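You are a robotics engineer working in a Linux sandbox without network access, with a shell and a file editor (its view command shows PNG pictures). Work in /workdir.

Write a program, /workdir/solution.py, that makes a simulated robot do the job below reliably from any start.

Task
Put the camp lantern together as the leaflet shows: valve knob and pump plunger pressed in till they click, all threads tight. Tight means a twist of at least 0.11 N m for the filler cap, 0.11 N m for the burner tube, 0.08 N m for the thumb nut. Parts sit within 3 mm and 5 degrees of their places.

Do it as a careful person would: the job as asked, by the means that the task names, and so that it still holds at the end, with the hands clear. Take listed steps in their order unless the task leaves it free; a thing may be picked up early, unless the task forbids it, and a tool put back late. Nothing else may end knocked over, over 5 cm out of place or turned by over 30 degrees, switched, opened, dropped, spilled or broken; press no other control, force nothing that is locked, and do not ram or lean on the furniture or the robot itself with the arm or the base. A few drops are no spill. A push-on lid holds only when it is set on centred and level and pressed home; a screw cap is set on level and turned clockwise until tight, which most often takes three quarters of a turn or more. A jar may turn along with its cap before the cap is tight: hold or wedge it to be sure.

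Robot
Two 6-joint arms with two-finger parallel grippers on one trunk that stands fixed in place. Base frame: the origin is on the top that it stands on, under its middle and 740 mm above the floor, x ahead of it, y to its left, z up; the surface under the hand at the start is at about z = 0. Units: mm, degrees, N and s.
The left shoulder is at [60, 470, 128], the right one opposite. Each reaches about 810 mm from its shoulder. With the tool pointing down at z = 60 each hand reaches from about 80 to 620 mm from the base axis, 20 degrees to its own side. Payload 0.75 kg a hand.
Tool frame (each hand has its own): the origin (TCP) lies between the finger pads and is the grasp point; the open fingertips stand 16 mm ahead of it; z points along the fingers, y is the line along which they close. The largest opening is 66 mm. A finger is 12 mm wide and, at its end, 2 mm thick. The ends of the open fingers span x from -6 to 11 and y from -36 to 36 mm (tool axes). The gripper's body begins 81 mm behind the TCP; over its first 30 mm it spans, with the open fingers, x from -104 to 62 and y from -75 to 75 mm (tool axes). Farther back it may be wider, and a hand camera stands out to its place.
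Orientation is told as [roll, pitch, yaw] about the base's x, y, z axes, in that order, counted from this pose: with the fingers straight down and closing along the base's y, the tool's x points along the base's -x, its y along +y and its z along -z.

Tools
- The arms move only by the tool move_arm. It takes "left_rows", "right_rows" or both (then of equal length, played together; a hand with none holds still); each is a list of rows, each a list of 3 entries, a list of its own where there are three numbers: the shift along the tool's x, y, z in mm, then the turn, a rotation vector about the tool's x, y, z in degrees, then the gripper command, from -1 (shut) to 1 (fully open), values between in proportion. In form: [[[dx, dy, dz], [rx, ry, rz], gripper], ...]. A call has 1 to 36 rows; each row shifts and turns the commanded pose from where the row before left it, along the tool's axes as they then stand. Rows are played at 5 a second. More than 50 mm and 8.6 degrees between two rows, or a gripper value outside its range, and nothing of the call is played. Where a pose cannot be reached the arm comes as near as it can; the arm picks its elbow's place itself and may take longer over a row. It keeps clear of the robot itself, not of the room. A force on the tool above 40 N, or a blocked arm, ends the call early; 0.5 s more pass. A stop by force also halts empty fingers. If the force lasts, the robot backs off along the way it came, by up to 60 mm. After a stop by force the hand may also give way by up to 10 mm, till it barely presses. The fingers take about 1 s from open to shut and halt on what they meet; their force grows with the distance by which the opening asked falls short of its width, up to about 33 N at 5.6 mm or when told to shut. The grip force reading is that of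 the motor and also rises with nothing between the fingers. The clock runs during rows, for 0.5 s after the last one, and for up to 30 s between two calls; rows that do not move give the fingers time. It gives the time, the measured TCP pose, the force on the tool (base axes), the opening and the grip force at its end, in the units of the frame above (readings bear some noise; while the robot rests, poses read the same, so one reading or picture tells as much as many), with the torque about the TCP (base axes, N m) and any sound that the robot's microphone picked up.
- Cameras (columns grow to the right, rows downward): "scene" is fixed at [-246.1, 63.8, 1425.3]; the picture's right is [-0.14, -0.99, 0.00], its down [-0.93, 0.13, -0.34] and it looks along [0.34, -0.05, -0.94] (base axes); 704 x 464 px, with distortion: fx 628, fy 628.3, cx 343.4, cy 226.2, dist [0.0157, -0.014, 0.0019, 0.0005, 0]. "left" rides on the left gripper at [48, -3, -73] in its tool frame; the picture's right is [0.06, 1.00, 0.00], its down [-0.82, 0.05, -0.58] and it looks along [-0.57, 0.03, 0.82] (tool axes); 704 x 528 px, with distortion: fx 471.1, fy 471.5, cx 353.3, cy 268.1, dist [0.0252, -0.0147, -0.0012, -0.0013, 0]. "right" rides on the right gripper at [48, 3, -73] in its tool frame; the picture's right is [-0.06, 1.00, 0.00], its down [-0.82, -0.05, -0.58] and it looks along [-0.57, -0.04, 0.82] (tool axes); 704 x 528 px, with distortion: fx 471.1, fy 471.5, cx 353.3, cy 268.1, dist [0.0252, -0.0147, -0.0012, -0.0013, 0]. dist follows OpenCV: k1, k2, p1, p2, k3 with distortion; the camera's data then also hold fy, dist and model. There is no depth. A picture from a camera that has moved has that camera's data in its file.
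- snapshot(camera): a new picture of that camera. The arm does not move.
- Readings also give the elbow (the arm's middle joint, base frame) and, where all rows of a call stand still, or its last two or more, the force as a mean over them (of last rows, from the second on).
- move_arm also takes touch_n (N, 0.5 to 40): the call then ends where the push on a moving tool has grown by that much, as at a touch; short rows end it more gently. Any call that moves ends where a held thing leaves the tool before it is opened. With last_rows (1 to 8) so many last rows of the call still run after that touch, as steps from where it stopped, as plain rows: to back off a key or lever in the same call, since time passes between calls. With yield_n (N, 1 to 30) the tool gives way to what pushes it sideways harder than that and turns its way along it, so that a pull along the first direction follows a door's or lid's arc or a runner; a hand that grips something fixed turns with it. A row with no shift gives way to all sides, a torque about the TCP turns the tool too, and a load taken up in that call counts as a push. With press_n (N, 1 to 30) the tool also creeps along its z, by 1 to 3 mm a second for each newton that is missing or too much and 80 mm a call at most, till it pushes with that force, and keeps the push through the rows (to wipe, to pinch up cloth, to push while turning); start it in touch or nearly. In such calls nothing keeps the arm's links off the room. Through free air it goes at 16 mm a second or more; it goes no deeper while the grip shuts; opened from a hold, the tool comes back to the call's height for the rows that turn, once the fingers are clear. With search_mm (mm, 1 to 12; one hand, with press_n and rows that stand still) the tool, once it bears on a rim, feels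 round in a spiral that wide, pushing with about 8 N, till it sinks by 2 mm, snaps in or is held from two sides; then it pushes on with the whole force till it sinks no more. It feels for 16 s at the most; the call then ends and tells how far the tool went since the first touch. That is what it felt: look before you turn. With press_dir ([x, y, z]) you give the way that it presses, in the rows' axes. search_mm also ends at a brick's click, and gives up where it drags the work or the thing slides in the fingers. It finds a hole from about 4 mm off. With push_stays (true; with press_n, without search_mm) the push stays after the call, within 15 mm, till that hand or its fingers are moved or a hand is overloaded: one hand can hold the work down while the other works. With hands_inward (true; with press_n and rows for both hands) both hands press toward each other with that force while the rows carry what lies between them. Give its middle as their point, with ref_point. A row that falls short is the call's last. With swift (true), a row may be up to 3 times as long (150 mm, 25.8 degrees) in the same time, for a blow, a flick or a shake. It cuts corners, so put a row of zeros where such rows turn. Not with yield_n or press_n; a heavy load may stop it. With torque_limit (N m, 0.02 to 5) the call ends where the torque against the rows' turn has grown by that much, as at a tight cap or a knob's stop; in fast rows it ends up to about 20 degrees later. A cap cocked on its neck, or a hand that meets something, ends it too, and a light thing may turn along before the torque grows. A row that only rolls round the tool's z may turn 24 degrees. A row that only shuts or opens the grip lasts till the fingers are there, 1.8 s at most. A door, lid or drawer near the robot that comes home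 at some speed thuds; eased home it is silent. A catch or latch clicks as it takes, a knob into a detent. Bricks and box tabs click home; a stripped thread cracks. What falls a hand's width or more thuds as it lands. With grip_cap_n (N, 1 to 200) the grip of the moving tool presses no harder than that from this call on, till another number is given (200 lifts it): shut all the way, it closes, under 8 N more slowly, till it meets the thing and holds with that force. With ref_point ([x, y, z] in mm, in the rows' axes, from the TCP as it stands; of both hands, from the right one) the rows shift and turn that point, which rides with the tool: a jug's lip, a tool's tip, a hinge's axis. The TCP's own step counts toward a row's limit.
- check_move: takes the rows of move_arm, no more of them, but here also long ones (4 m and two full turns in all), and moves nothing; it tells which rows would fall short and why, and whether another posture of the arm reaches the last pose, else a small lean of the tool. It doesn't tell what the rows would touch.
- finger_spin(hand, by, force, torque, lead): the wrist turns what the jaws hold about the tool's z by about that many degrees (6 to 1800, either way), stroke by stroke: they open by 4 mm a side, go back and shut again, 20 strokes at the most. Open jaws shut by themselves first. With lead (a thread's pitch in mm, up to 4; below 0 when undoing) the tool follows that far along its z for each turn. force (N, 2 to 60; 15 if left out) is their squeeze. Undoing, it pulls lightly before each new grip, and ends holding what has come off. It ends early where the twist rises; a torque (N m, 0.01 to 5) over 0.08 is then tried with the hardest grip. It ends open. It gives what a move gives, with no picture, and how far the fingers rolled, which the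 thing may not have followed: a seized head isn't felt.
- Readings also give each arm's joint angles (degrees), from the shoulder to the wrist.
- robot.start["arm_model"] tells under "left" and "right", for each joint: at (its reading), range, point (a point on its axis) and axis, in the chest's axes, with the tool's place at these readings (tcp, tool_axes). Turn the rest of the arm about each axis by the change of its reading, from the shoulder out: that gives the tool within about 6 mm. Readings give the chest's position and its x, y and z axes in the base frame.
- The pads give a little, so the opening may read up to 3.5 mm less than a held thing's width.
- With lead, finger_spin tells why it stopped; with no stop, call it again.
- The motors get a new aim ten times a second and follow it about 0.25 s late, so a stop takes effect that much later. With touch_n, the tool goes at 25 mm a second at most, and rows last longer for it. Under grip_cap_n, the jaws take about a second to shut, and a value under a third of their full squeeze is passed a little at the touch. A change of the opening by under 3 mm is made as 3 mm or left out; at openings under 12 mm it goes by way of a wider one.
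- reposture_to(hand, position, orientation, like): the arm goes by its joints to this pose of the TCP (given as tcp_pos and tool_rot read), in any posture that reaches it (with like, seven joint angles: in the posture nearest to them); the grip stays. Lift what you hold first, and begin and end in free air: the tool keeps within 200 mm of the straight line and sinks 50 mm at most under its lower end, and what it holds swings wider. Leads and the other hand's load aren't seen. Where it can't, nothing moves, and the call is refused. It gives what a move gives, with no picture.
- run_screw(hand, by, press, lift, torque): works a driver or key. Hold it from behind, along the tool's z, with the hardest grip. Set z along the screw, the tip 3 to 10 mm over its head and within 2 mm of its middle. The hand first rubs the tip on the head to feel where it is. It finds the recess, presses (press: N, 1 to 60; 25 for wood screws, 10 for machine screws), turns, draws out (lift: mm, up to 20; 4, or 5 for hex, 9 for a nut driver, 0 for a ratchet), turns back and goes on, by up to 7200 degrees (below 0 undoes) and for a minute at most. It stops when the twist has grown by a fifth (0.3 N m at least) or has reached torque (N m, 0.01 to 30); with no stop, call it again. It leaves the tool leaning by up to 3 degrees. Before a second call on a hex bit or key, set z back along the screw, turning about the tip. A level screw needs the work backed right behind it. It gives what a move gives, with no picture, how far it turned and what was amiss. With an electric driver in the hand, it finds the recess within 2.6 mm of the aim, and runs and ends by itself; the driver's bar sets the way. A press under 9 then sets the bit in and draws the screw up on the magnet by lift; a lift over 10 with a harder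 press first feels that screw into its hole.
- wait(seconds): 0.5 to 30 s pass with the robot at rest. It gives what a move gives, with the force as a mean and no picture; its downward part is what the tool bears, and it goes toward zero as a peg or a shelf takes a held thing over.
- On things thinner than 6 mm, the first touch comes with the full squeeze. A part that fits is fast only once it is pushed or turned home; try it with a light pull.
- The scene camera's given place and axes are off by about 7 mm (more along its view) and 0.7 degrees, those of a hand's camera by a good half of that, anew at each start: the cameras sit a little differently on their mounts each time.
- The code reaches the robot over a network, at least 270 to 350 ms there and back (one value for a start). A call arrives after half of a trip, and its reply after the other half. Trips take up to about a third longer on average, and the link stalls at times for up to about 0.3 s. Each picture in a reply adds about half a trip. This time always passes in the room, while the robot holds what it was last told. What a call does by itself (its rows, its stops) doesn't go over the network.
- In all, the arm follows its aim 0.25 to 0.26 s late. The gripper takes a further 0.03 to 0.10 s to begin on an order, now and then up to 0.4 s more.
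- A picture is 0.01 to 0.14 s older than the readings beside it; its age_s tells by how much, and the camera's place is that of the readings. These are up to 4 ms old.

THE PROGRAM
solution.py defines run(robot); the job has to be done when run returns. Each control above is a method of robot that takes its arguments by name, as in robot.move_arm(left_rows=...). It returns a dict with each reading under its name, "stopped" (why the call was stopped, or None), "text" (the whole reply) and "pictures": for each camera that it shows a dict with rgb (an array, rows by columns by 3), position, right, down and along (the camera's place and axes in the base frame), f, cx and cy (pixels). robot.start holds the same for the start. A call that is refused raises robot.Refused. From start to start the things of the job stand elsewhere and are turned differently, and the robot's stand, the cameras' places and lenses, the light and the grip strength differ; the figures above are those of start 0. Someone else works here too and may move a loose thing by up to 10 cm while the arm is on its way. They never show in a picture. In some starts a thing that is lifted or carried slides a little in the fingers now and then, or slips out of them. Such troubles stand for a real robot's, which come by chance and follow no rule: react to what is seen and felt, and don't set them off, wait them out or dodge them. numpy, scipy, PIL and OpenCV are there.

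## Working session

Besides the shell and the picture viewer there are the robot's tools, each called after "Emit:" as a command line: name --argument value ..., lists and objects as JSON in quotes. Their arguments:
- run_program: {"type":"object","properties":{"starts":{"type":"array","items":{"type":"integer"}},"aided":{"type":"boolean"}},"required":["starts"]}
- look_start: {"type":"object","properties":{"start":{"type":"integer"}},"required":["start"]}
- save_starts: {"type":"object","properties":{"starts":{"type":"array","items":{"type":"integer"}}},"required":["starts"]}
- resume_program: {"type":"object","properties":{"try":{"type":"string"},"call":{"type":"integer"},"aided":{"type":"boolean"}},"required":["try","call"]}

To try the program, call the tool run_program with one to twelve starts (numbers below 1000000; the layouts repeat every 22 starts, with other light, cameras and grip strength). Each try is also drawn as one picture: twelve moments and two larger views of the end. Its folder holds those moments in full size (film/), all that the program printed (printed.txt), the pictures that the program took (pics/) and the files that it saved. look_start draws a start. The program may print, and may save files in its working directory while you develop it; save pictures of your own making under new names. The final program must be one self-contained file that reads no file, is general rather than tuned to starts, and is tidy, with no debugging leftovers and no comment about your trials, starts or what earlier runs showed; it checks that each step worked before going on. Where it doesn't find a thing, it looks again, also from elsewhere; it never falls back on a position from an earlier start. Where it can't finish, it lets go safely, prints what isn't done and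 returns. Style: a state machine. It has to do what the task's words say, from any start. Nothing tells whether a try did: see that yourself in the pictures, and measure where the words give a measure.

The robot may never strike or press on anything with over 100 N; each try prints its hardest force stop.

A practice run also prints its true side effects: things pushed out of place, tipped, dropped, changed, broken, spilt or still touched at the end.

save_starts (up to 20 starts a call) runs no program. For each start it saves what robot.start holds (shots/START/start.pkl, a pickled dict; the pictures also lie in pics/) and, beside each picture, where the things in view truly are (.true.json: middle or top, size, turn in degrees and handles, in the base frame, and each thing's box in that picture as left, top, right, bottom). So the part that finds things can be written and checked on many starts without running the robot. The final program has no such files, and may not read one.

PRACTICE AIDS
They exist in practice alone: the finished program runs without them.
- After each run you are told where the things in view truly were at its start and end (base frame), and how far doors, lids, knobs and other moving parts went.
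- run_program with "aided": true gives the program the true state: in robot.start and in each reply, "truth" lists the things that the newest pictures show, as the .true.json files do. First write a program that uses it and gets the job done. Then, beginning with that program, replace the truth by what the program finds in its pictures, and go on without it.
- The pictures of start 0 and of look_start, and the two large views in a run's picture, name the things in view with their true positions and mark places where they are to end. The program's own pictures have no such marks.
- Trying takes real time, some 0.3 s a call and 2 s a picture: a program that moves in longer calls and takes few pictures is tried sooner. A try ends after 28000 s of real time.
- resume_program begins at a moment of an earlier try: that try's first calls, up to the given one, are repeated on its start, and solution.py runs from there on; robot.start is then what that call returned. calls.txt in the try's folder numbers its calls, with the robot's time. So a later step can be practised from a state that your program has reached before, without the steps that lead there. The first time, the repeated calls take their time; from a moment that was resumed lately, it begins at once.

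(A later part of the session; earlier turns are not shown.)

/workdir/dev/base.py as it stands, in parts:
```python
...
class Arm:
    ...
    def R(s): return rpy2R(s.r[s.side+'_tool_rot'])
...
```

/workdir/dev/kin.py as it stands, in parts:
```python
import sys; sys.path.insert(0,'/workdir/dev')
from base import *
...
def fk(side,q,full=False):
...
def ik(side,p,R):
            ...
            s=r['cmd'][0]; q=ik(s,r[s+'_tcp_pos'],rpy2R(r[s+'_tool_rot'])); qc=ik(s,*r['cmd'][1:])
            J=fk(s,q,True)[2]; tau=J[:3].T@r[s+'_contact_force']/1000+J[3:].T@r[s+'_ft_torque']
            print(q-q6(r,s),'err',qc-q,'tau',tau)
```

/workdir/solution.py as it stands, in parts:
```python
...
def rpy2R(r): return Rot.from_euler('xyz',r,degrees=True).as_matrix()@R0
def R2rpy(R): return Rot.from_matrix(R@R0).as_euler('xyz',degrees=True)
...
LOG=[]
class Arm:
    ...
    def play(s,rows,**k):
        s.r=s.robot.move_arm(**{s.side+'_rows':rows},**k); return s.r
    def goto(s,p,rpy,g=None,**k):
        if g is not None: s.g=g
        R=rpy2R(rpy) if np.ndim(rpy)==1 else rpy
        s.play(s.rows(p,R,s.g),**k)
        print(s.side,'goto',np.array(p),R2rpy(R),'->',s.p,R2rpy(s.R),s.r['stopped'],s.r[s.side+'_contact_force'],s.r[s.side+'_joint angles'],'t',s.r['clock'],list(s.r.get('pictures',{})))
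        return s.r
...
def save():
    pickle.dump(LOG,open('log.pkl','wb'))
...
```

```bash
cd /workdir
cat > dev/e3.py <<'E'
import sys; sys.path.insert(0,'/workdir/dev')
from kin import *
def run(robot):
    A=Arm(robot,'right'); s='right'
    def log(tag):
        q=ik(s,A.p,A.R); qc=ik(s,A.cp,A.cR)
        LOG.append(dict(A.r,cmd=(s,A.cp.copy(),A.cR.copy()),tag=tag))
        print(tag,'t',A.r['clock'],'dp',A.p-A.cp,'dq',qc-q,'F',A.r[s+'_contact_force'],A.r['stopped'] or '')
    Z=[[0,0,0],[0,0,0],1.0]
    def go(p,R,tag='',rest=0,**k):
        A.play(A.rows(p,R,1.0,p0=A.cp,R0_=A.cR)+[Z]*rest,**k); A.cp=np.array(p,float); A.cR=R; log(tag)
    P=np.array([250,-100,220.]); R=rpy2R([0,0,40])
    A.r=robot.reposture_to(hand=s,position=P.tolist(),orientation=[0,0,40]); A.cp=P; A.cR=R; log('repost')
    print(A.r['text'])
    A.r=robot.wait(seconds=1); log('wait1')
    A.r=robot.wait(seconds=5); log('wait5')
    for d in [[40,0,0],[-40,0,0],[0,40,0],[0,-40,0],[0,0,40],[0,0,-40]]:
        A.play(A.rows(P+d,R,1.0,p0=A.cp,R0_=A.cR)+[Z]); A.cp=P+d
        go(P,R,f'from {d}')
        go(P,R,'  rest',rest=2)
    for ax in range(3):
        for i in [1,2,3,4,5,6,7,8,7,6,5,4,3,2,1,0]:
            go(P+np.eye(3)[ax]*i*1.5,R,f'step {ax} {i}')
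    q0=ik(s,P,R)
    for amp,n in [(2,10),(2,20),(3,16),(1.5,8)]:
        rows=[];p,Rc=A.cp,A.cR
        for k in range(n+1):
            pn,Rn=fk(s,q0+amp*(1-k/n)*(1 if (k//2)%2 else -1)*np.array([1,1,-1,1,1,1]))
            rows+=A.rows(pn,Rn,1.0,p0=p,R0_=Rc); p,Rc=pn,Rn
        A.play(rows); A.cp,A.cR=p,Rc; log(f'dither {amp} {n}')
    P=np.array([160,-150,60.]); go(P+[0,0,150],R,'over'); go(P,R,'low',rest=2)
    for tn in [3,6]:
        A.play([[[0,0,5],[0,0,0],1.0]]*14,touch_n=tn); log('touch'); print(A.p,A.r['text'].split('\n')[:3])
        A.play([Z]*3); log('z'); print(A.p)
        A.play([[[0,0,-40],[0,0,0],1.0]]+[Z]*2); log('up'); print(A.p)
        A.r=robot.reposture_to(hand=s,position=P.tolist(),orientation=[0,0,40]); log('repost')
    A.play([[[0,0,35],[0,0,0],1.0]]+[Z]*2); log('down'); print(A.p)
    A.play([Z]*10,press_n=5); log('press5'); print(A.p,A.r['text'])
    A.play([Z]*10,press_n=20); log('press20'); print(A.p)
    A.play([Z]*3); log('z'); print(A.p)
    A.play([[[0,0,-40],[0,0,0],1.0]]+[Z]*2); log('up'); print(A.p)
    save()
E
cp dev/e3.py solution.py
```

```text
(no output)
```

Emit:
run_program --starts '[5]'

```text
start 5: the program ran to its end; ended at 128 s after 88 calls; force stops 0; side effects: none; picture: runs/006_start5/film.png
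truly, at the start (base frame, mm): lantern tank middle [305.0, -91.0, 70.0], turned 19.0 degrees; steel collar middle [436.0, 272.0, 25.0], turned -146.0 degrees; burner pan middle [283.0, -428.0, 13.0], turned -90.0 degrees; mesh mantle middle [340.0, 80.0, 29.0], turned -90.0 degrees; lantern globe middle [445.0, -305.0, 56.0], turned -164.0 degrees; globe guard middle [428.0, -428.0, 53.0], turned -90.0 degrees; lantern hood middle [290.0, -280.0, 19.0], turned -90.0 degrees; filler cap middle [281.0, 157.0, 16.0], turned 98.0 degrees; valve knob middle [225.0, 184.0, 13.0], turned -11.0 degrees; pump plunger middle [336.0, 235.0, 16.0], turned -180.0 degrees; burner tube middle [410.0, 80.0, 71.0], turned -90.0 degrees; thumb nut middle [392.0, 124.0, 19.0], turned 81.0 degrees; green parts board middle [345.0, 150.0, 12.0], turned -90.0 degrees; blue parts board middle [358.0, -353.0, 3.0], turned -90.0 degrees; lantern leaflet middle [629.0, 213.0, 133.0], turned -91.0 degrees; teal t-shirt middle [619.0, -313.0, 30.0], its own corners (two of the hem, then the upper outer ends) [[627.0, -351.0, 4.0], [572.0, -338.0, 1.0], [615.0, -250.0, 1.0], [685.0, -375.0, 1.0]], the middle of its top edge [661.0, -315.0, 3.0], 20% lying open
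truly, at the end (base frame, mm): lantern tank middle [305.0, -91.0, 70.0], turned 19.0 degrees; steel collar middle [436.0, 272.0, 25.0], turned -146.0 degrees; burner pan middle [283.0, -428.0, 13.0], turned -90.0 degrees; mesh mantle middle [340.0, 80.0, 29.0], turned -90.0 degrees; lantern globe middle [445.0, -305.0, 56.0], turned -164.0 degrees; globe guard middle [428.0, -428.0, 53.0], turned -90.0 degrees; lantern hood middle [290.0, -280.0, 19.0], turned -90.0 degrees; filler cap middle [281.0, 157.0, 16.0], turned 98.0 degrees; valve knob middle [225.0, 184.0, 13.0], turned -11.0 degrees; pump plunger middle [336.0, 235.0, 16.0], turned -180.0 degrees; burner tube middle [410.0, 80.0, 71.0], turned -90.0 degrees; thumb nut middle [392.0, 124.0, 19.0], turned 81.0 degrees; green parts board middle [345.0, 150.0, 12.0], turned -90.0 degrees; blue parts board middle [358.0, -353.0, 3.0], turned -90.0 degrees; lantern leaflet middle [629.0, 213.0, 133.0], turned -91.0 degrees
ft_tool_rot: [0.5, 0.2, -0.1]']
z t 109.5 dp [ -1.4   0.5 -44. ] dq [-0.17 -5.26 -3.15 -0.18  8.38  0.05] F [-0.9, -0.6, -0.1] 
[ 158.6 -149.5   16. ]
up t 110.9 dp [ -3.1  -1.7 -14.8] dq [-0.4  -2.09 -0.6  -0.04  1.16 -0.27] F [0.6, -0.6, -9.1] 
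[ 156.9 -151.7   45.2]
repost t 112.1 dp [ -2.5  -3.8 -12.9] dq [-0.22 -1.87 -0.48 -0.    0.32 -0.3 ] F [1.5, 4.2, -6.8] 
touch t 113.5 dp [ -1.7  -2.8 -13.6] dq [-0.05 -1.74 -0.79 -0.17  1.2   0.05] F [-0.8, -0.8, -2.2] stopped in row 3 (right hand): the force on the tool changed by as much as was asked; the commanded pose now lies on the row's line, as far along as the tool got
[ 158.3 -152.8   46.4] ['clock: 113.5', 'left_tcp_pos: [326.7, 138.0, 242.9]', 'left_tool_rot: [0.5, 0.2, -0.1]']
z t 115.2 dp [ -1.3  -3.  -13.6] dq [-0.02 -1.76 -0.77 -0.07  1.14  0.02] F [0.2, 0.5, -1.5] 
[ 158.7 -153.    46.4]
up t 116.7 dp [-1.6 -3.4 19.7] dq [-0.08  1.26  2.69 -0.02 -6.2  -0.05] F [0.0, 1.2, -7.6] 
[ 158.4 -153.4   79.7]
repost t 117.9 dp [-0.4 -0.6  0.6] dq [-0.    0.13 -0.04 -0.06 -0.18  0.03] F [-0.1, 2.4, 5.8] 
down t 119.4 dp [ -0.9  -2.  -35.8] dq [-0.01 -3.89 -3.1  -0.07  6.91  0.03] F [1.3, 1.2, 6.2] 
[ 159.1 -152.    24.2]
press5 t 122.3 dp [ -0.8  -2.  -44. ] dq [-0.05 -4.99 -3.56  0.04  8.41 -0.07] F [0.3, -1.6, 3.0] 
[ 159.2 -152.    16. ] clock: 122.3
left_tcp_pos: [326.7, 138.0, 243.0]
left_tool_rot: [0.5, 0.2, -0.1]
left_contact_force: [-0.7, -0.4, -0.2]
left_mean force: [0.06, -0.03, -0.08]
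left_ft_torque: [0.0, 0.02, 0.02]
left_gripper_width: 66.0
left_grip_force: 0.0
left_joint angles: [51.3, 14.0, 0.0, 68.8, -0.1, 97.8, 51.1]
left_elbow: [141.0, 368.2, 405.0]
right_tcp_pos: [159.2, -152.0, 16.0]
right_tool_rot: [-0.1, 0.1, 40.0]
right_contact_force: [0.3, -1.6, 3.0]
right_mean force: [0.06, 0.21, 8.02]
right_ft_torque: [0.1, -0.13, 0.02]
right_gripper_width: 66.0
right_grip_force: 0.1
right_joint angles: [72.7, 9.5, 0.0, 121.8, 0.0, 48.8, 32.6]
right_elbow: [91.9, -366.0, 414.1]
right joints allow a turn about the tool's z of: [140.0, -200.0]
chest position: [-0.1, -0.3, 128.1]
chest axes: [[1.0, 0.0, 0.0], [0.0, 1.0, 0.0], [0.0, 0.0, 1.0]]
press20 t 125.2 dp [ -0.6  -1.9 -44. ] dq [-0.07 -4.85 -3.76  0.15  8.78 -0.56] F [-1.3, -0.9, 28.5] 
[ 159.4 -151.9   16. ]
z t 126.7 dp [ -0.6  -1.9 -44. ] dq [-0.1  -4.81 -3.82  0.22  8.88 -0.65] F [0.1, -2.3, 28.6] 
[ 159.4 -151.9   16. ]
up t 128.3 dp [ -3.5  -8.6 -25.4] dq [-0.21 -2.67 -2.33  0.14  2.78 -0.37] F [-0.1, -0.8, -7.3] 
[ 156.5 -158.6   34.6]
```

```bash
cd /workdir; cat $(ls -d runs/* | tail -1)/printed.txt | grep -v -E '^(left_|chest|right_elbow|right_grip)' | cut -c1-170
```

```text
repost t 1.3 dp [ 0.7 -0.9 -0.6] dq [ 0.17 -0.19  0.15 -0.07 -0.36 -0.43] F [0.9, 1.2, 6.2] 
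clock: 1.3
right_tcp_pos: [250.7, -100.9, 219.4]
right_tool_rot: [-0.1, 0.4, 39.4]
right_contact_force: [0.9, 1.2, 6.2]
right_ft_torque: [-0.26, 0.14, -0.02]
right_joint angles: [62.6, 11.3, 0.0, 77.1, 0.1, 92.1, 23.2]
wait1 t 3.2 dp [ 0.3 -0.8 -1.1] dq [ 0.14 -0.23  0.11 -0.1  -0.38 -0.37] F [0.9, 0.8, 4.4] 
wait5 t 9.1 dp [-0.1 -0.8 -2.7] dq [ 0.08 -0.35 -0.04 -0.09 -0.34 -0.32] F [-0.2, -1.7, 3.1] 
from [40, 0, 0] t 11.6 dp [  4.6   2.9 -16.4] dq [ 0.4  -2.69  0.63 -0.05 -0.4   0.32] F [7.4, 13.4, 3.1] 
  rest t 13.1 dp [  3.5   2.4 -16.4] dq [ 0.3  -2.5   0.35 -0.05 -0.32  0.22] F [7.6, 13.5, 3.3] 
from [-40, 0, 0] t 15.4 dp [-0.9 -0.2 -4.7] dq [-0.08 -0.47 -0.25 -0.04 -0.13 -0.28] F [-5.0, -11.4, -6.8] 
  rest t 16.9 dp [ 0.   0.1 -3.9] dq [ 0.06 -0.58  0.06 -0.13 -0.29 -0.15] F [-5.5, -11.5, -5.1] 
from [0, 40, 0] t 19.2 dp [  2.4   7.1 -14.6] dq [-0.13 -3.19  1.69 -0.04 -0.87 -0.41] F [6.9, 13.9, 4.3] 
  rest t 20.7 dp [  2.1   5.4 -15.2] dq [-0.04 -2.91  1.17 -0.08 -0.73 -0.33] F [7.1, 14.9, 4.1] 
from [0, -40, 0] t 23.0 dp [-1.3 -2.1 -5.6] dq [-0.01 -0.08 -0.96 -0.04  0.19 -0.11] F [-5.7, -11.0, -5.6] 
  rest t 24.6 dp [-1.2 -0.8 -5.1] dq [-0.08 -0.33 -0.52 -0.04 -0.   -0.18] F [-5.4, -10.8, -6.2] 
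from [0, 0, 40] t 27.0 dp [ 0.7  3.4 -6.5] dq [-0.08 -1.56  0.93 -0.1  -0.63 -0.18] F [3.1, 6.0, 4.2] 
  rest t 28.6 dp [ 0.4  3.  -9.1] dq [-0.1  -1.61  0.51 -0.09 -0.38 -0.19] F [2.5, 3.4, 4.1] 
from [0, 0, -40] t 31.0 dp [ -1.9   2.  -13.9] dq [-0.33 -1.53 -0.53 -0.07  0.13 -0.42] F [-1.1, -4.3, -5.8] 
  rest t 32.5 dp [ -1.8   2.  -12.1] dq [-0.31 -1.54 -0.18 -0.07 -0.21 -0.4 ] F [-1.9, -5.0, -6.3] 
step 0 1 t 33.6 dp [ -2.7   2.  -11.2] dq [-0.44 -1.39 -0.21 -0.03 -0.24 -0.63] F [-4.0, -5.1, -6.7] 
step 0 2 t 34.6 dp [ -2.4   1.6 -10.8] dq [-0.36 -1.25 -0.33 -0.07 -0.13 -0.55] F [-4.2, -7.0, -6.0] 
step 0 3 t 35.8 dp [ -2.1   0.8 -10.4] dq [-0.27 -1.13 -0.42 -0.07 -0.16 -0.47] F [-4.1, -6.2, -6.0] 
step 0 4 t 36.9 dp [-1.8  0.1 -9.9] dq [-0.17 -0.94 -0.59 -0.11 -0.05 -0.37] F [-3.6, -6.2, -5.5] 
step 0 5 t 37.9 dp [-1.7 -0.4 -9.7] dq [-0.13 -0.85 -0.67 -0.1  -0.06 -0.33] F [-4.4, -6.8, -5.1] 
step 0 6 t 39.0 dp [-1.5 -0.5 -8.3] dq [-0.09 -0.7  -0.62 -0.12 -0.04 -0.29] F [-5.5, -9.9, -6.3] 
step 0 7 t 40.1 dp [-1.3 -1.2 -8.1] dq [-0.04 -0.52 -0.82 -0.07  0.08 -0.24] F [-4.0, -5.0, -3.3] 
step 0 8 t 41.2 dp [-2.3 -1.3 -7.9] dq [-0.16 -0.41 -0.95 -0.07  0.09 -0.35] F [-5.2, -8.7, -5.9] 
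step 0 7 t 42.3 dp [-0.9 -1.3 -7.5] dq [ 0.01 -0.55 -0.67 -0.07 -0.04 -0.19] F [-2.7, -4.1, -2.7] 
step 0 6 t 43.4 dp [ 0.4 -1.1 -7.4] dq [ 0.15 -0.71 -0.42 -0.07 -0.13 -0.04] F [-1.4, -2.9, -1.6] 
step 0 5 t 44.5 dp [ 0.9 -0.4 -7.5] dq [ 0.17 -0.89 -0.2  -0.08 -0.18  0.07] F [-0.6, -0.3, -0.5] 
step 0 4 t 45.6 dp [ 0.8  0.3 -7.6] dq [ 0.12 -1.   -0.05 -0.08 -0.21  0.02] F [4.2, 7.7, 4.2] 
step 0 3 t 46.7 dp [ 2.1  0.3 -7.7] dq [ 0.27 -1.13  0.1  -0.08 -0.24  0.18] F [3.3, 4.9, 3.2] 
step 0 2 t 47.8 dp [ 0.8  0.5 -9.7] dq [ 0.07 -1.29 -0.07 -0.02 -0.26 -0.02] F [5.1, 9.3, 4.3] 
step 0 1 t 48.8 dp [ 2.2  0.5 -9.7] dq [ 0.25 -1.42  0.12 -0.02 -0.32  0.15] F [3.4, 6.3, 2.4] 
step 0 0 t 50.0 dp [  2.1   0.3 -10.9] dq [ 0.29 -1.5   0.   -0.1  -0.3   0.19] F [5.0, 9.8, 4.4] 
step 1 1 t 51.0 dp [  1.3  -0.9 -11.1] dq [ 0.27 -1.21 -0.45 -0.1  -0.14  0.17] F [0.6, -0.4, -1.8] 
step 1 2 t 52.1 dp [  0.8  -2.  -10.6] dq [ 0.27 -0.96 -0.7  -0.11 -0.14  0.18] F [-2.5, -6.7, -4.8] 
step 1 3 t 53.2 dp [-0.1 -1.3 -8. ] dq [ 0.12 -0.62 -0.67 -0.1   0.03  0.02] F [-5.3, -10.3, -6.5] 
step 1 4 t 54.3 dp [ 0.2 -1.6 -6. ] dq [ 0.16 -0.37 -0.63 -0.08  0.05  0.06] F [-5.6, -12.8, -6.9] 
step 1 5 t 55.4 dp [ 0.5 -1.2 -4.4] dq [ 0.15 -0.41 -0.26 -0.04 -0.18  0.05] F [-5.9, -12.7, -6.6] 
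step 1 6 t 56.5 dp [ 0.7 -1.5 -4.5] dq [ 0.2  -0.37 -0.33 -0.04 -0.15  0.1 ] F [-5.6, -13.0, -5.9] 
step 1 7 t 57.7 dp [ 1.  -1.7 -5. ] dq [ 0.24 -0.36 -0.45 -0.04 -0.05  0.14] F [-7.0, -13.8, -7.2] 
step 1 8 t 58.8 dp [ 0.5 -1.3 -5.6] dq [ 0.16 -0.38 -0.53 -0.04  0.06  0.06] F [-6.0, -12.4, -6.3] 
step 1 7 t 59.8 dp [ 0.5  0.3 -5.6] dq [ 0.06 -0.68 -0.1  -0.04 -0.07 -0.04] F [-0.3, 0.7, 1.7] 
step 1 6 t 60.9 dp [ 0.8  1.6 -5.8] dq [ 0.02 -0.95  0.24 -0.04 -0.14 -0.08] F [1.6, 4.7, 4.5] 
step 1 5 t 62.0 dp [ 1.   1.7 -7.3] dq [ 0.05 -1.21  0.32 -0.07 -0.27 -0.15] F [2.9, 7.4, 4.8] 
step 1 4 t 63.0 dp [  0.7   1.7 -10.6] dq [ 0.02 -1.56  0.17 -0.08 -0.32 -0.17] F [4.9, 10.9, 5.3] 
step 1 3 t 64.2 dp [  1.3   2.6 -10.8] dq [ 0.04 -1.78  0.44 -0.08 -0.37 -0.16] F [4.7, 9.6, 3.7] 
step 1 2 t 65.4 dp [  0.8   2.  -14.6] dq [ 0.02 -2.01  0.02 -0.09 -0.26 -0.17] F [6.0, 13.6, 4.7] 
step 1 1 t 66.5 dp [  0.8   2.7 -15.2] dq [-0.05 -2.23  0.21 -0.04 -0.35 -0.24] F [6.4, 14.0, 3.9] 
step 1 0 t 67.6 dp [  0.5   2.5 -16.3] dq [-0.06 -2.23 -0.01 -0.07 -0.23 -0.24] F [7.8, 15.1, 3.7] 
step 2 1 t 68.6 dp [  0.2   2.1 -16.3] dq [-0.05 -2.03 -0.3  -0.13 -0.01 -0.23] F [6.0, 12.6, 1.3] 
step 2 2 t 69.8 dp [  0.1   1.3 -17.7] dq [-0.05 -1.89 -0.77 -0.04  0.28 -0.33] F [4.7, 10.1, -0.4] 
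step 2 3 t 70.9 dp [ -0.4   0.5 -18.8] dq [-0.05 -1.91 -0.96 -0.06  0.17 -0.33] F [0.0, 0.5, -6.0] 
step 2 4 t 72.1 dp [ -0.5   0.2 -18.8] dq [-0.04 -1.83 -1.07 -0.06  0.21 -0.32] F [0.1, -0.5, -5.7] 
step 2 5 t 73.2 dp [ -0.3   0.5 -17.8] dq [-0.01 -1.79 -0.93 -0.11  0.16 -0.3 ] F [0.1, -0.8, -7.0] 
step 2 6 t 74.2 dp [  0.    0.7 -16.8] dq [-0.01 -1.78 -0.75 -0.08  0.06 -0.29] F [-1.8, -2.7, -6.8] 
step 2 7 t 75.3 dp [ -0.1   1.3 -15.8] dq [-0.05 -1.71 -0.65 -0.09  0.12 -0.34] F [-2.0, -2.2, -6.2] 
step 2 8 t 76.3 dp [  0.    1.  -16.6] dq [-0.02 -1.65 -0.89 -0.09  0.29 -0.31] F [-2.2, -2.6, -7.2] 
step 2 7 t 77.5 dp [ -0.2   1.2 -14.2] dq [-0.06 -1.69 -0.37 -0.09 -0.18 -0.25] F [0.2, 0.0, -1.7] 
step 2 6 t 78.6 dp [  0.    1.7 -12.5] dq [-0.06 -1.66 -0.08 -0.1  -0.28 -0.25] F [2.3, 6.4, 2.0] 
step 2 5 t 79.7 dp [  0.3   2.  -11.1] dq [-0.08 -1.63  0.14 -0.02 -0.35 -0.27] F [5.3, 10.8, 5.3] 
step 2 4 t 80.9 dp [ 0.5  2.4 -9.8] dq [-0.05 -1.64  0.41 -0.08 -0.48 -0.25] F [5.3, 9.9, 5.0] 
step 2 3 t 81.9 dp [  0.7   2.3 -11.2] dq [-0.   -1.71  0.24 -0.12 -0.33 -0.3 ] F [4.6, 10.6, 5.6] 
step 2 2 t 83.0 dp [  0.4   1.2 -13.2] dq [ 0.02 -1.64 -0.24 -0.1  -0.14 -0.17] F [4.6, 12.5, 4.6] 
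step 2 1 t 84.1 dp [  0.6   1.4 -11.9] dq [ 0.01 -1.65  0.01 -0.06 -0.29 -0.18] F [4.7, 9.6, 5.2] 
step 2 0 t 85.3 dp [  0.4   1.4 -11.9] dq [ 0.01 -1.7   0.09 -0.1  -0.41 -0.28] F [6.6, 12.0, 4.8] 
dither 2 10 t 88.4 dp [ 1.6  0.8 -8.4] dq [ 0.04 -1.18  0.04  0.22 -0.14 -0.15] F [-0.3, -2.4, -2.4] 
dither 2 20 t 93.6 dp [-0.1  0.9 -8.6] dq [-0.11 -1.08 -0.15  0.09 -0.11  0.1 ] F [3.6, 8.3, 5.0] 
dither 3 16 t 98.6 dp [ -1.8  -0.7 -13. ] dq [-0.19 -1.08 -1.    0.03  0.11 -0.18] F [-2.1, -3.9, -6.5] 
dither 1.5 8 t 101.3 dp [-1.1  0.5 -6.8] dq [-0.09 -0.77 -0.24 -0.15 -0.12 -0.09] F [0.6, 2.2, 2.9] 
over t 102.8 dp [ 4.5 -0.6 -7.5] dq [ 0.84 -1.52  0.26 -0.13 -0.66  0.86] F [4.7, 11.5, 3.3] 
low t 104.8 dp [-1.4  0.8 -1.6] dq [-0.25 -0.36  0.11 -0.03  0.02 -0.14] F [1.2, 1.0, 4.9] 
touch t 107.9 dp [ -1.4   0.4 -44.1] dq [-0.2  -5.22 -3.24 -0.11  8.51 -0.02] F [-1.0, -1.4, 0.0] stopped in row 11 (right hand): the force on the tool changed by as much
[ 158.6 -149.6   15.9] ['clock: 107.9', 'left_tcp_pos: [326.7, 138.0, 242.9]', 'left_tool_rot: [0.5, 0.2, -0.1]']
z t 109.5 dp [ -1.4   0.5 -44. ] dq [-0.17 -5.26 -3.15 -0.18  8.38  0.05] F [-0.9, -0.6, -0.1] 
[ 158.6 -149.5   16. ]
up t 110.9 dp [ -3.1  -1.7 -14.8] dq [-0.4  -2.09 -0.6  -0.04  1.16 -0.27] F [0.6, -0.6, -9.1] 
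[ 156.9 -151.7   45.2]
repost t 112.1 dp [ -2.5  -3.8 -12.9] dq [-0.22 -1.87 -0.48 -0.    0.32 -0.3 ] F [1.5, 4.2, -6.8] 
touch t 113.5 dp [ -1.7  -2.8 -13.6] dq [-0.05 -1.74 -0.79 -0.17  1.2   0.05] F [-0.8, -0.8, -2.2] stopped in row 3 (right hand): the force on the tool changed by as much
[ 158.3 -152.8   46.4] ['clock: 113.5', 'left_tcp_pos: [326.7, 138.0, 242.9]', 'left_tool_rot: [0.5, 0.2, -0.1]']
z t 115.2 dp [ -1.3  -3.  -13.6] dq [-0.02 -1.76 -0.77 -0.07  1.14  0.02] F [0.2, 0.5, -1.5] 
[ 158.7 -153.    46.4]
up t 116.7 dp [-1.6 -3.4 19.7] dq [-0.08  1.26  2.69 -0.02 -6.2  -0.05] F [0.0, 1.2, -7.6] 
[ 158.4 -153.4   79.7]
repost t 117.9 dp [-0.4 -0.6  0.6] dq [-0.    0.13 -0.04 -0.06 -0.18  0.03] F [-0.1, 2.4, 5.8] 
down t 119.4 dp [ -0.9  -2.  -35.8] dq [-0.01 -3.89 -3.1  -0.07  6.91  0.03] F [1.3, 1.2, 6.2] 
[ 159.1 -152.    24.2]
press5 t 122.3 dp [ -0.8  -2.  -44. ] dq [-0.05 -4.99 -3.56  0.04  8.41 -0.07] F [0.3, -1.6, 3.0] 
[ 159.2 -152.    16. ] clock: 122.3
right_tcp_pos: [159.2, -152.0, 16.0]
right_tool_rot: [-0.1, 0.1, 40.0]
right_contact_force: [0.3, -1.6, 3.0]
right_mean force: [0.06, 0.21, 8.02]
right_ft_torque: [0.1, -0.13, 0.02]
right_joint angles: [72.7, 9.5, 0.0, 121.8, 0.0, 48.8, 32.6]
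right joints allow a turn about the tool's z of: [140.0, -200.0]
press20 t 125.2 dp [ -0.6  -1.9 -44. ] dq [-0.07 -4.85 -3.76  0.15  8.78 -0.56] F [-1.3, -0.9, 28.5] 
[ 159.4 -151.9   16. ]
z t 126.7 dp [ -0.6  -1.9 -44. ] dq [-0.1  -4.81 -3.82  0.22  8.88 -0.65] F [0.1, -2.3, 28.6] 
[ 159.4 -151.9   16. ]
up t 128.3 dp [ -3.5  -8.6 -25.4] dq [-0.21 -2.67 -2.33  0.14  2.78 -0.37] F [-0.1, -0.8, -7.3] 
[ 156.5 -158.6   34.6]
```

```bash
cd /workdir
cat > dev/vis0.py <<'E'
import sys; sys.path.insert(0,'/workdir/dev')
from kin import *
import json
class Cam:
    def __init__(s,d):
        s.p=np.array(d['position'],float); M=np.array([d['right'],d['down'],d['along']],float).T
        u,_,vt=np.linalg.svd(M); s.R=u@vt; s.d=d; s.rgb=d.get('rgb')
    def proj(s,X):
        c=(np.asarray(X,float)-s.p)@s.R; x=c[...,0]/c[...,2]; y=c[...,1]/c[...,2]; k1,k2,p1,p2,k3=s.d['dist']; r2=x*x+y*y; k=1+k1*r2+k2*r2*r2
        return np.stack([s.d['f']*(x*k+2*p1*x*y+p2*(r2+2*x*x))+s.d['cx'],s.d['fy']*(y*k+p1*(r2+2*y*y)+2*p2*x*y)+s.d['cy']],-1)
def circ(c,r,z,n=90):
    a=np.linspace(0,2*np.pi,n); return np.c_[c[0]+r*np.cos(a),c[1]+r*np.sin(a),np.full(n,z)]
def load(f):
    d=json.load(open(f+'.json')); d['rgb']=cv2.imread(f+'.png')[:,:,::-1]; return Cam(d)
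if __name__=='__main__':
    ims=[]
    for n in ['036','038','044','047']:
        c=load(f'runs/005_start5/pics/{n}_right'); im=c.rgb[:,:,::-1].copy()
        for cc,r,z in [((305,-91),75,0),((305,-91),75,60),((305,-91),4,140),((283,-428),56,20),((428,-428),51,100),((428,-428),51,6),((290,-280),64,6),((410,80),12,6),((410,80),4,136),((340,80),17,6)]:
            P=circ(cc,r,z)
            if ((P-c.p)@c.R[:,2]).min()<50: continue
            u=c.proj(P)
            if abs(u).max()<1200: cv2.polylines(im,[(u*16).astype(np.int32)],0,(0,0,255),1,cv2.LINE_AA,4)
        ims.append(cv2.rotate(im,cv2.ROTATE_180))
    cv2.imwrite('dev/a.png',np.vstack([np.hstack(ims[:2]),np.hstack(ims[2:])]))
E
python3 dev/vis0.py
```

```text
(no output)
```

View /workdir/dev/a.png

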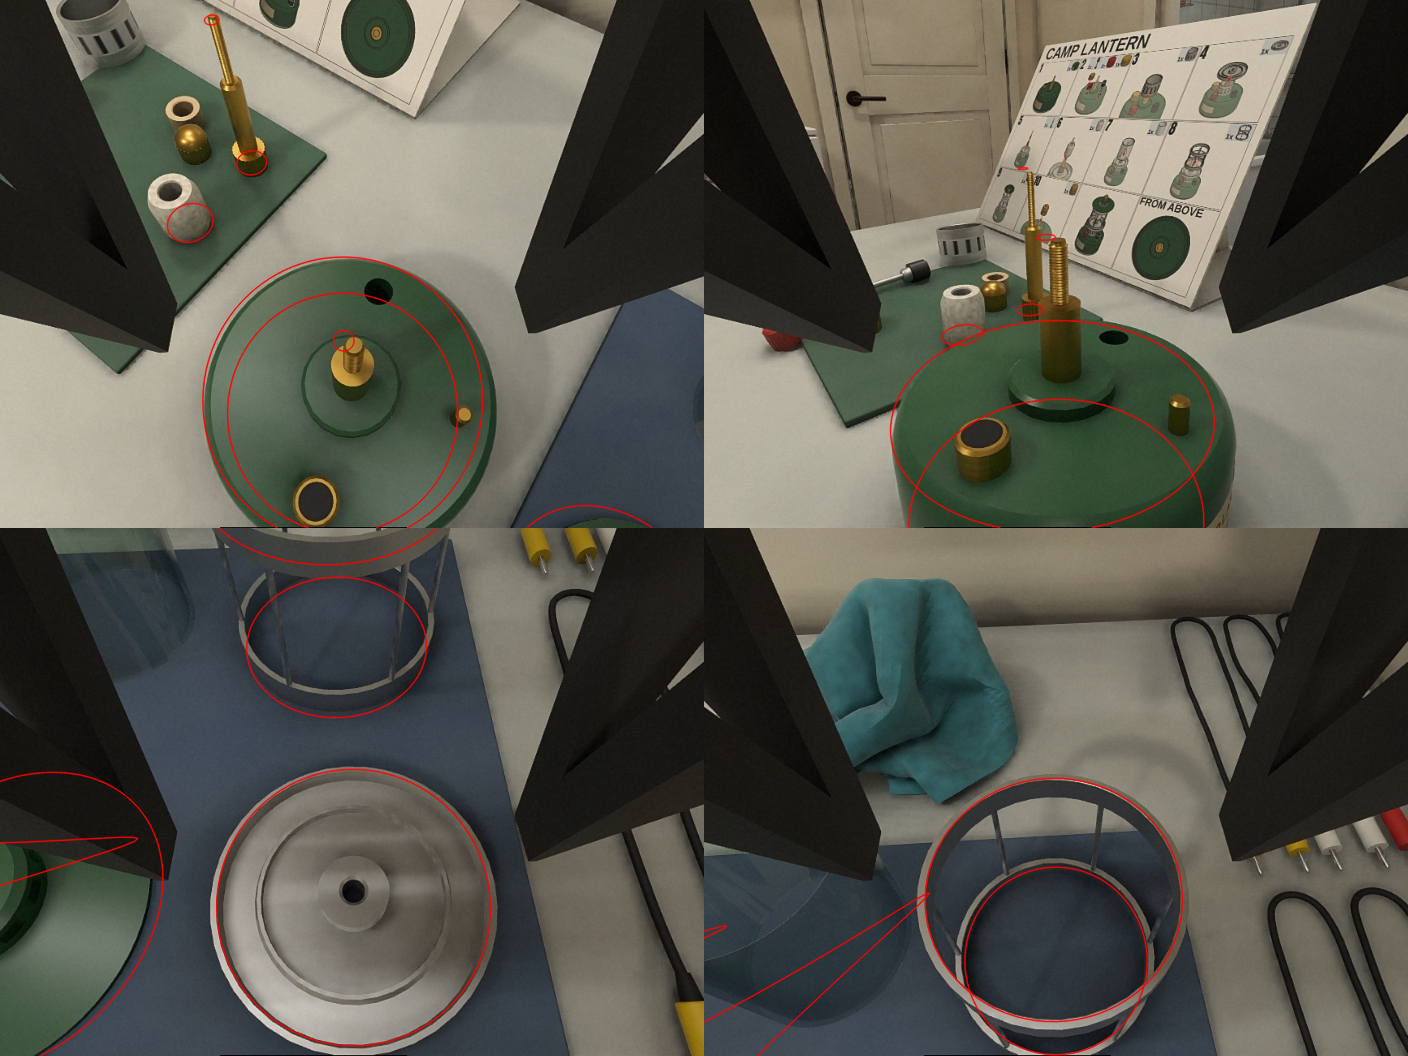

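```bash
cd /workdir; cat > dev/e4.py <<'E'
import sys; sys.path.insert(0,'/workdir/dev')
from kin import *
LO=np.array([-170,-100,6,-170,5,-170]); HI=np.array([170,66,172,170,121,170])
def ok(s,p,R):
    q=ik(s,p,R)
    if q is None or (q<LO).any() or (q>HI).any(): return None
    _,_,_,ax,pt=fk(s,q,True)
    for X in [p,p-R[:,2]*100,pt[3],p+R@[-100,0,-100]]:
        if np.hypot(X[0],X[1])<170: return None
    return q
def run(robot):
    rng=np.random.default_rng(1)
    T={t['name']:np.array(t['centre']) for t in robot.start['truth']}
    def shot(s,p,R,q):
        try: r=robot.reposture_to(hand=s,position=list(map(float,p)),orientation=R2rpy(R).tolist(),like=np.insert(q,2,0).tolist())
        except robot.Refused as e: print('ref',str(e)[:80]); return
        if r['stopped']: print(r['stopped'])
        r=robot.wait(seconds=1.0); sn=robot.snapshot(camera=s)
        LOG.append(dict(side=s,read=r,pic=sn['pictures'][s],truth=sn.get('truth')))
    def view(s,c,d,rpy):
        R=rpy2R(rpy); p=np.array(c,float)-R@(np.array([48,0,-73])+d*np.array([-.72,0,.69])*0+d*np.array([-.42,0,.91])); return p,R,ok(s,p,R)
    for s,o in [('right','left'),('left','right')]:
        sg=1 if s=='left' else -1
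        robot.reposture_to(hand=o,position=[250,-sg*480,300],orientation=[0,0,0])
        names=['lantern tank','lantern tank','lantern hood','burner pan','globe guard','lantern globe','blue parts board'] if s=='right' else ['green parts board','green parts board','burner tube','lantern tank','steel collar']
        V=[]
        while len(V)<30:
            c=T[names[len(V)%len(names)]]+rng.normal(0,20,3)
            p,R,q=view(s,c,rng.uniform(220,400),[rng.uniform(-15,15),rng.uniform(-30,25),rng.uniform(-100,100)])
            if q is None or p[2]<190 or p[0]>430: continue
            V.append((p,R,q))
        V.sort(key=lambda v:v[2][5])
        for v in V: shot(s,*v)
        if s=='left':
            for n in ['filler cap','valve knob','pump plunger','steel collar','mesh mantle','thumb nut','burner tube']:
                for pitch in [10,-25]:
                    if n not in T: continue
                    for k in range(300):
                        p,R,q=view(s,T[n],rng.uniform(150,190)+k*.3,[0,pitch,rng.uniform(-90,90)])
                        if q is None or p[2]<100 or p[0]>440: continue
                        pts=[p+R@[x,y,z] for x,y,z in [(0,36,16),(0,-36,16),(0,0,0),(0,40,-40),(0,-40,-40)]]
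                        if any(np.hypot(*(X-T['burner tube'])[:2])<50 and X[2]<160 for X in pts) or p[2]+((R@[62,0,-81])[2])<150: continue
                        up=p+[0,0,200-p[2]]
                        if ok(s,up,R) is None: continue
                        robot.reposture_to(hand=s,position=up.tolist(),orientation=R2rpy(R).tolist(),like=np.insert(ok(s,up,R),2,0).tolist())
                        shot(s,p,R,q)
                        robot.reposture_to(hand=s,position=up.tolist(),orientation=R2rpy(R).tolist(),like=np.insert(ok(s,up,R),2,0).tolist())
                        break
    save()
E
cp dev/e4.py solution.py
cat > dev/fing.py <<'E'
import sys; sys.path.insert(0,'/workdir/dev')
from vis0 import *
rows=[]
for c in ['left','right']:
  for k in range(2):
    r=[]
    for s in range(4*k,4*k+4):
        d=pickle.load(open(f'shots/{s}/start.pkl','rb')); im=d['pictures'][c]['rgb'][130:290,:,::-1]
        im=np.hstack([im[:,140:250],im[:,490:600]]); r.append(cv2.resize((255*(im/255)**.55).astype(np.uint8),None,fx=1.6,fy=1.6))
        C=Cam(d['pictures'][c]); R=rpy2R(d[c+'_tool_rot']); 
        if s<3: print(R.T@(C.p-d[c+'_tcp_pos']),(R.T@C.R).T.round(3).tolist(),C.d['cx'],C.d['cy'],C.d['dist'])
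    rows.append(np.hstack(r))
cv2.imwrite('dev/a.png',np.vstack(rows))
E
python3 dev/fing.py
```

```text
[ 48.3   -3.02 -72.8 ] [[0.06, 0.998, 0.001], [-0.816, 0.049, -0.575], [-0.574, 0.034, 0.818]] 353.3 268.1 [ 0.03 -0.01 -0.   -0.    0.  ]
[ 48.03  -2.09 -72.81] [[0.06, 0.998, -0.001], [-0.817, 0.048, -0.575], [-0.574, 0.035, 0.818]] 353.3 268.1 [ 0.03 -0.01 -0.   -0.    0.  ]
[ 47.23  -3.29 -72.84] [[0.061, 0.998, 0.002], [-0.816, 0.051, -0.576], [-0.575, 0.033, 0.818]] 353.3 268.1 [ 0.03 -0.01 -0.   -0.    0.  ]
[ 47.74   2.17 -73.3 ] [[-0.061, 0.998, 0.001], [-0.816, -0.049, -0.575], [-0.574, -0.036, 0.818]] 353.3 268.1 [ 0.03 -0.01 -0.   -0.    0.  ]
[ 48.64   3.22 -73.1 ] [[-0.06, 0.998, -0.001], [-0.816, -0.05, -0.576], [-0.575, -0.033, 0.818]] 353.3 268.1 [ 0.03 -0.01 -0.   -0.    0.  ]
[ 47.01   3.39 -73.4 ] [[-0.059, 0.998, 0.002], [-0.817, -0.047, -0.575], [-0.574, -0.036, 0.818]] 353.3 268.1 [ 0.03 -0.01 -0.   -0.    0.  ]
```

Emit:
run_program --starts '[5,15,0]' --aided true

```text
start 5: the program crashed; ended at 261 s after 184 calls; force stops 0; side effects: none; picture: runs/007_start5/film.png
truly, at the start (base frame, mm): lantern tank middle [305.0, -91.0, 70.0], turned 19.0 degrees; steel collar middle [436.0, 272.0, 25.0], turned -146.0 degrees; burner pan middle [283.0, -428.0, 13.0], turned -90.0 degrees; mesh mantle middle [340.0, 80.0, 29.0], turned -90.0 degrees; lantern globe middle [445.0, -305.0, 56.0], turned -164.0 degrees; globe guard middle [428.0, -428.0, 53.0], turned -90.0 degrees; lantern hood middle [290.0, -280.0, 19.0], turned -90.0 degrees; filler cap middle [281.0, 157.0, 16.0], turned 98.0 degrees; valve knob middle [225.0, 184.0, 13.0], turned -11.0 degrees; pump plunger middle [336.0, 235.0, 16.0],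 turned -180.0 degrees; burner tube middle [410.0, 80.0, 71.0], turned -90.0 degrees; thumb nut middle [392.0, 124.0, 19.0], turned 81.0 degrees; green parts board middle [345.0, 150.0, 12.0], turned -90.0 degrees; blue parts board middle [358.0, -353.0, 3.0], turned -90.0 degrees; lantern leaflet middle [629.0, 213.0, 133.0], turned -91.0 degrees; teal t-shirt middle [619.0, -313.0, 30.0], its own corners (two of the hem, then the upper outer ends) [[627.0, -351.0, 4.0], [572.0, -338.0, 1.0], [615.0, -250.0, 1.0], [685.0, -375.0, 1.0]], the middle of its top edge [661.0, -315.0, 3.0], 20% lying open
truly, at the end (base frame, mm): lantern tank middle [305.0, -91.0, 70.0], turned 19.0 degrees; steel collar middle [436.0, 272.0, 25.0], turned -146.0 degrees; burner pan middle [283.0, -428.0, 13.0], turned -90.0 degrees; mesh mantle middle [340.0, 80.0, 29.0], turned -90.0 degrees; lantern globe middle [445.0, -305.0, 56.0], turned -164.0 degrees; globe guard middle [428.0, -428.0, 53.0], turned -90.0 degrees; lantern hood middle [290.0, -280.0, 19.0], turned -90.0 degrees; filler cap middle [281.0, 157.0, 16.0], turned 98.0 degrees; valve knob middle [225.0, 184.0, 13.0], turned -11.0 degrees; pump plunger middle [336.0, 235.0, 16.0], turned -180.0 degrees; burner tube middle [410.0, 80.0, 71.0], turned -90.0 degrees; thumb nut middle [392.0, 124.0, 19.0], turned 81.0 degrees; green parts board middle [345.0, 150.0, 12.0], turned -90.0 degrees; yellow plug middle [222.0, -553.0, 6.0], turned -130.0 degrees; yellow plug middle [222.0, -581.0, 6.0], turned 109.0 degrees; white plug middle [222.0, -601.0, 6.0], turned 129.0 degrees
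ref it found no way there; nothing moved
ref it found no way there; nothing moved
Traceback (most recent call last):
  File "solution.py", line 45, in run
    robot.reposture_to(hand=s,position=up.tolist(),orientation=R2rpy(R).tolist(),like=np.insert(ok(s,up,R),2,0).tolist())
    ~~~~~~~~~~~~~~~~~~^^^^^^^^^^^^^^^^^^^^^^^^^^^^^^^^^^^^^^^^^^^^^^^^^^^^^^^^^^^^^^^^^^^^^^^^^^^^^^^^^^^^^^^^^^^^^^^^^^^
Refused: it found no way there; nothing moved

start 15: the program ran to its end; ended at 327 s after 236 calls; force stops 0; side effects: none; picture: runs/007_start15/film.png
truly, at the start (base frame, mm): lantern tank middle [312.0, -78.0, 70.0], turned 156.0 degrees; steel collar middle [405.0, 210.0, 27.0], turned -90.0 degrees; burner pan middle [285.0, -435.0, 13.0], turned -90.0 degrees; mesh mantle middle [506.0, 53.0, 16.0], turned -89.0 degrees; lantern globe middle [446.0, -308.0, 56.0], turned -49.0 degrees; globe guard middle [461.0, -454.0, 53.0], turned 0.0 degrees; lantern hood middle [292.0, -287.0, 19.0], turned -90.0 degrees; filler cap middle [255.0, 136.0, 16.0], turned 75.0 degrees; valve knob middle [343.0, 219.0, 16.0], turned -132.0 degrees; pump plunger middle [368.0, 126.0, 16.0], turned 85.0 degrees; burner tube middle [410.0, 80.0, 71.0], turned -90.0 degrees; thumb nut middle [275.0, 80.0, 19.0], turned -90.0 degrees; green parts board middle [345.0, 150.0, 12.0], turned -90.0 degrees; blue parts board middle [360.0, -360.0, 3.0], turned -90.0 degrees; lantern leaflet middle [623.0, 215.0, 133.0], turned -89.0 degrees; teal t-shirt middle [619.0, -313.0, 30.0], its own corners (two of the hem, then the upper outer ends) [[627.0, -351.0, 4.0], [572.0, -338.0, 1.0], [615.0, -250.0, 1.0], [685.0, -375.0, 1.0]], the middle of its top edge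 [661.0, -315.0, 3.0], 20% lying open
truly, at the end (base frame, mm): lantern tank middle [312.0, -78.0, 70.0], turned 156.0 degrees; steel collar middle [405.0, 210.0, 27.0], turned -90.0 degrees; burner pan middle [285.0, -435.0, 13.0], turned -90.0 degrees; mesh mantle middle [506.0, 53.0, 16.0], turned -89.0 degrees; lantern globe middle [446.0, -308.0, 56.0], turned -49.0 degrees; globe guard middle [461.0, -454.0, 53.0], turned 0.0 degrees; lantern hood middle [292.0, -287.0, 19.0], turned -90.0 degrees; filler cap middle [255.0, 136.0, 16.0], turned 75.0 degrees; valve knob middle [343.0, 219.0, 16.0], turned -132.0 degrees; pump plunger middle [368.0, 126.0, 16.0], turned 85.0 degrees; burner tube middle [410.0, 80.0, 71.0], turned -90.0 degrees; thumb nut middle [275.0, 80.0, 19.0], turned -90.0 degrees; green parts board middle [345.0, 150.0, 12.0], turned -90.0 degrees; lantern leaflet middle [623.0, 215.0, 133.0], turned -89.0 degrees; yellow plug middle [222.0, -553.0, 6.0], turned -130.0 degrees; yellow plug middle [222.0, -581.0, 6.0], turned 109.0 degrees
stopped (right hand): the arm was blocked (hand on something outside); the commanded pose is now the measured one
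ref it found no way there; nothing moved
ref it found no way there; nothing moved
ref it found no way there; nothing moved

start 0: the program crashed; ended at 250 s after 188 calls; force stops 0; side effects: none; picture: runs/007_start0/film.png
truly, at the start (base frame, mm): lantern tank middle [283.0, -91.0, 70.0], turned -22.0 degrees; steel collar middle [415.0, 246.0, 25.0], turned 58.0 degrees; burner pan middle [226.0, -442.0, 13.0], turned 50.0 degrees; mesh mantle middle [220.0, 236.0, 29.0], turned 71.0 degrees; lantern globe middle [419.0, -290.0, 56.0], turned 6.0 degrees; globe guard middle [412.0, -437.0, 53.0], turned -169.0 degrees; lantern hood middle [242.0, -287.0, 19.0], turned -90.0 degrees; filler cap middle [290.0, 174.0, 16.0], turned 61.0 degrees; valve knob middle [174.0, 178.0, 13.0], turned 166.0 degrees; pump plunger middle [317.0, 97.0, 16.0], turned 107.0 degrees; burner tube middle [360.0, 80.0, 71.0], turned -90.0 degrees; thumb nut middle [222.0, 60.0, 19.0], turned 82.0 degrees; green parts board middle [295.0, 150.0, 12.0], turned -90.0 degrees; lantern leaflet middle [583.0, 203.0, 133.0], turned -90.0 degrees; blue parts board middle [310.0, -360.0, 3.0], turned -90.0 degrees; teal t-shirt middle [569.0, -313.0, 30.0], its own corners (two of the hem, then the upper outer ends) [[577.0, -351.0, 4.0], [522.0, -338.0, 1.0], [565.0, -250.0, 1.0], [635.0, -375.0, 1.0]], the middle of its top edge [611.0, -315.0, 3.0], 20% lying open
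truly, at the end (base frame, mm): lantern tank middle [283.0, -91.0, 70.0], turned -22.0 degrees; steel collar middle [415.0, 246.0, 25.0], turned 58.0 degrees; burner pan middle [226.0, -442.0, 13.0], turned 50.0 degrees; mesh mantle middle [220.0, 236.0, 29.0], turned 71.0 degrees; lantern globe middle [419.0, -290.0, 56.0], turned 6.0 degrees; globe guard middle [412.0, -437.0, 53.0], turned -169.0 degrees; lantern hood middle [242.0, -287.0, 19.0], turned -90.0 degrees; filler cap middle [290.0, 174.0, 16.0], turned 61.0 degrees; valve knob middle [174.0, 178.0, 13.0], turned 166.0 degrees; pump plunger middle [317.0, 97.0, 16.0], turned 107.0 degrees; burner tube middle [360.0, 80.0, 71.0], turned -90.0 degrees; thumb nut middle [222.0, 60.0, 19.0], turned 82.0 degrees; green parts board middle [295.0, 150.0, 12.0], turned -90.0 degrees; yellow plug middle [172.0, -553.0, 6.0], turned -130.0 degrees; yellow plug lead middle [304.0, -567.0, 2.0]; yellow plug middle [172.0, -581.0, 6.0], turned 109.0 degrees
ref it found no way there; nothing moved
ref it found no way there; nothing moved
ref it found no way there; nothing moved
ref it found no way there; nothing moved
ref it found no way there; nothing moved
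Traceback (most recent call last):
  File "solution.py", line 45, in run
    robot.reposture_to(hand=s,position=up.tolist(),orientation=R2rpy(R).tolist(),like=np.insert(ok(s,up,R),2,0).tolist())
    ~~~~~~~~~~~~~~~~~~^^^^^^^^^^^^^^^^^^^^^^^^^^^^^^^^^^^^^^^^^^^^^^^^^^^^^^^^^^^^^^^^^^^^^^^^^^^^^^^^^^^^^^^^^^^^^^^^^^^
Refused: it found no way there; nothing moved
```

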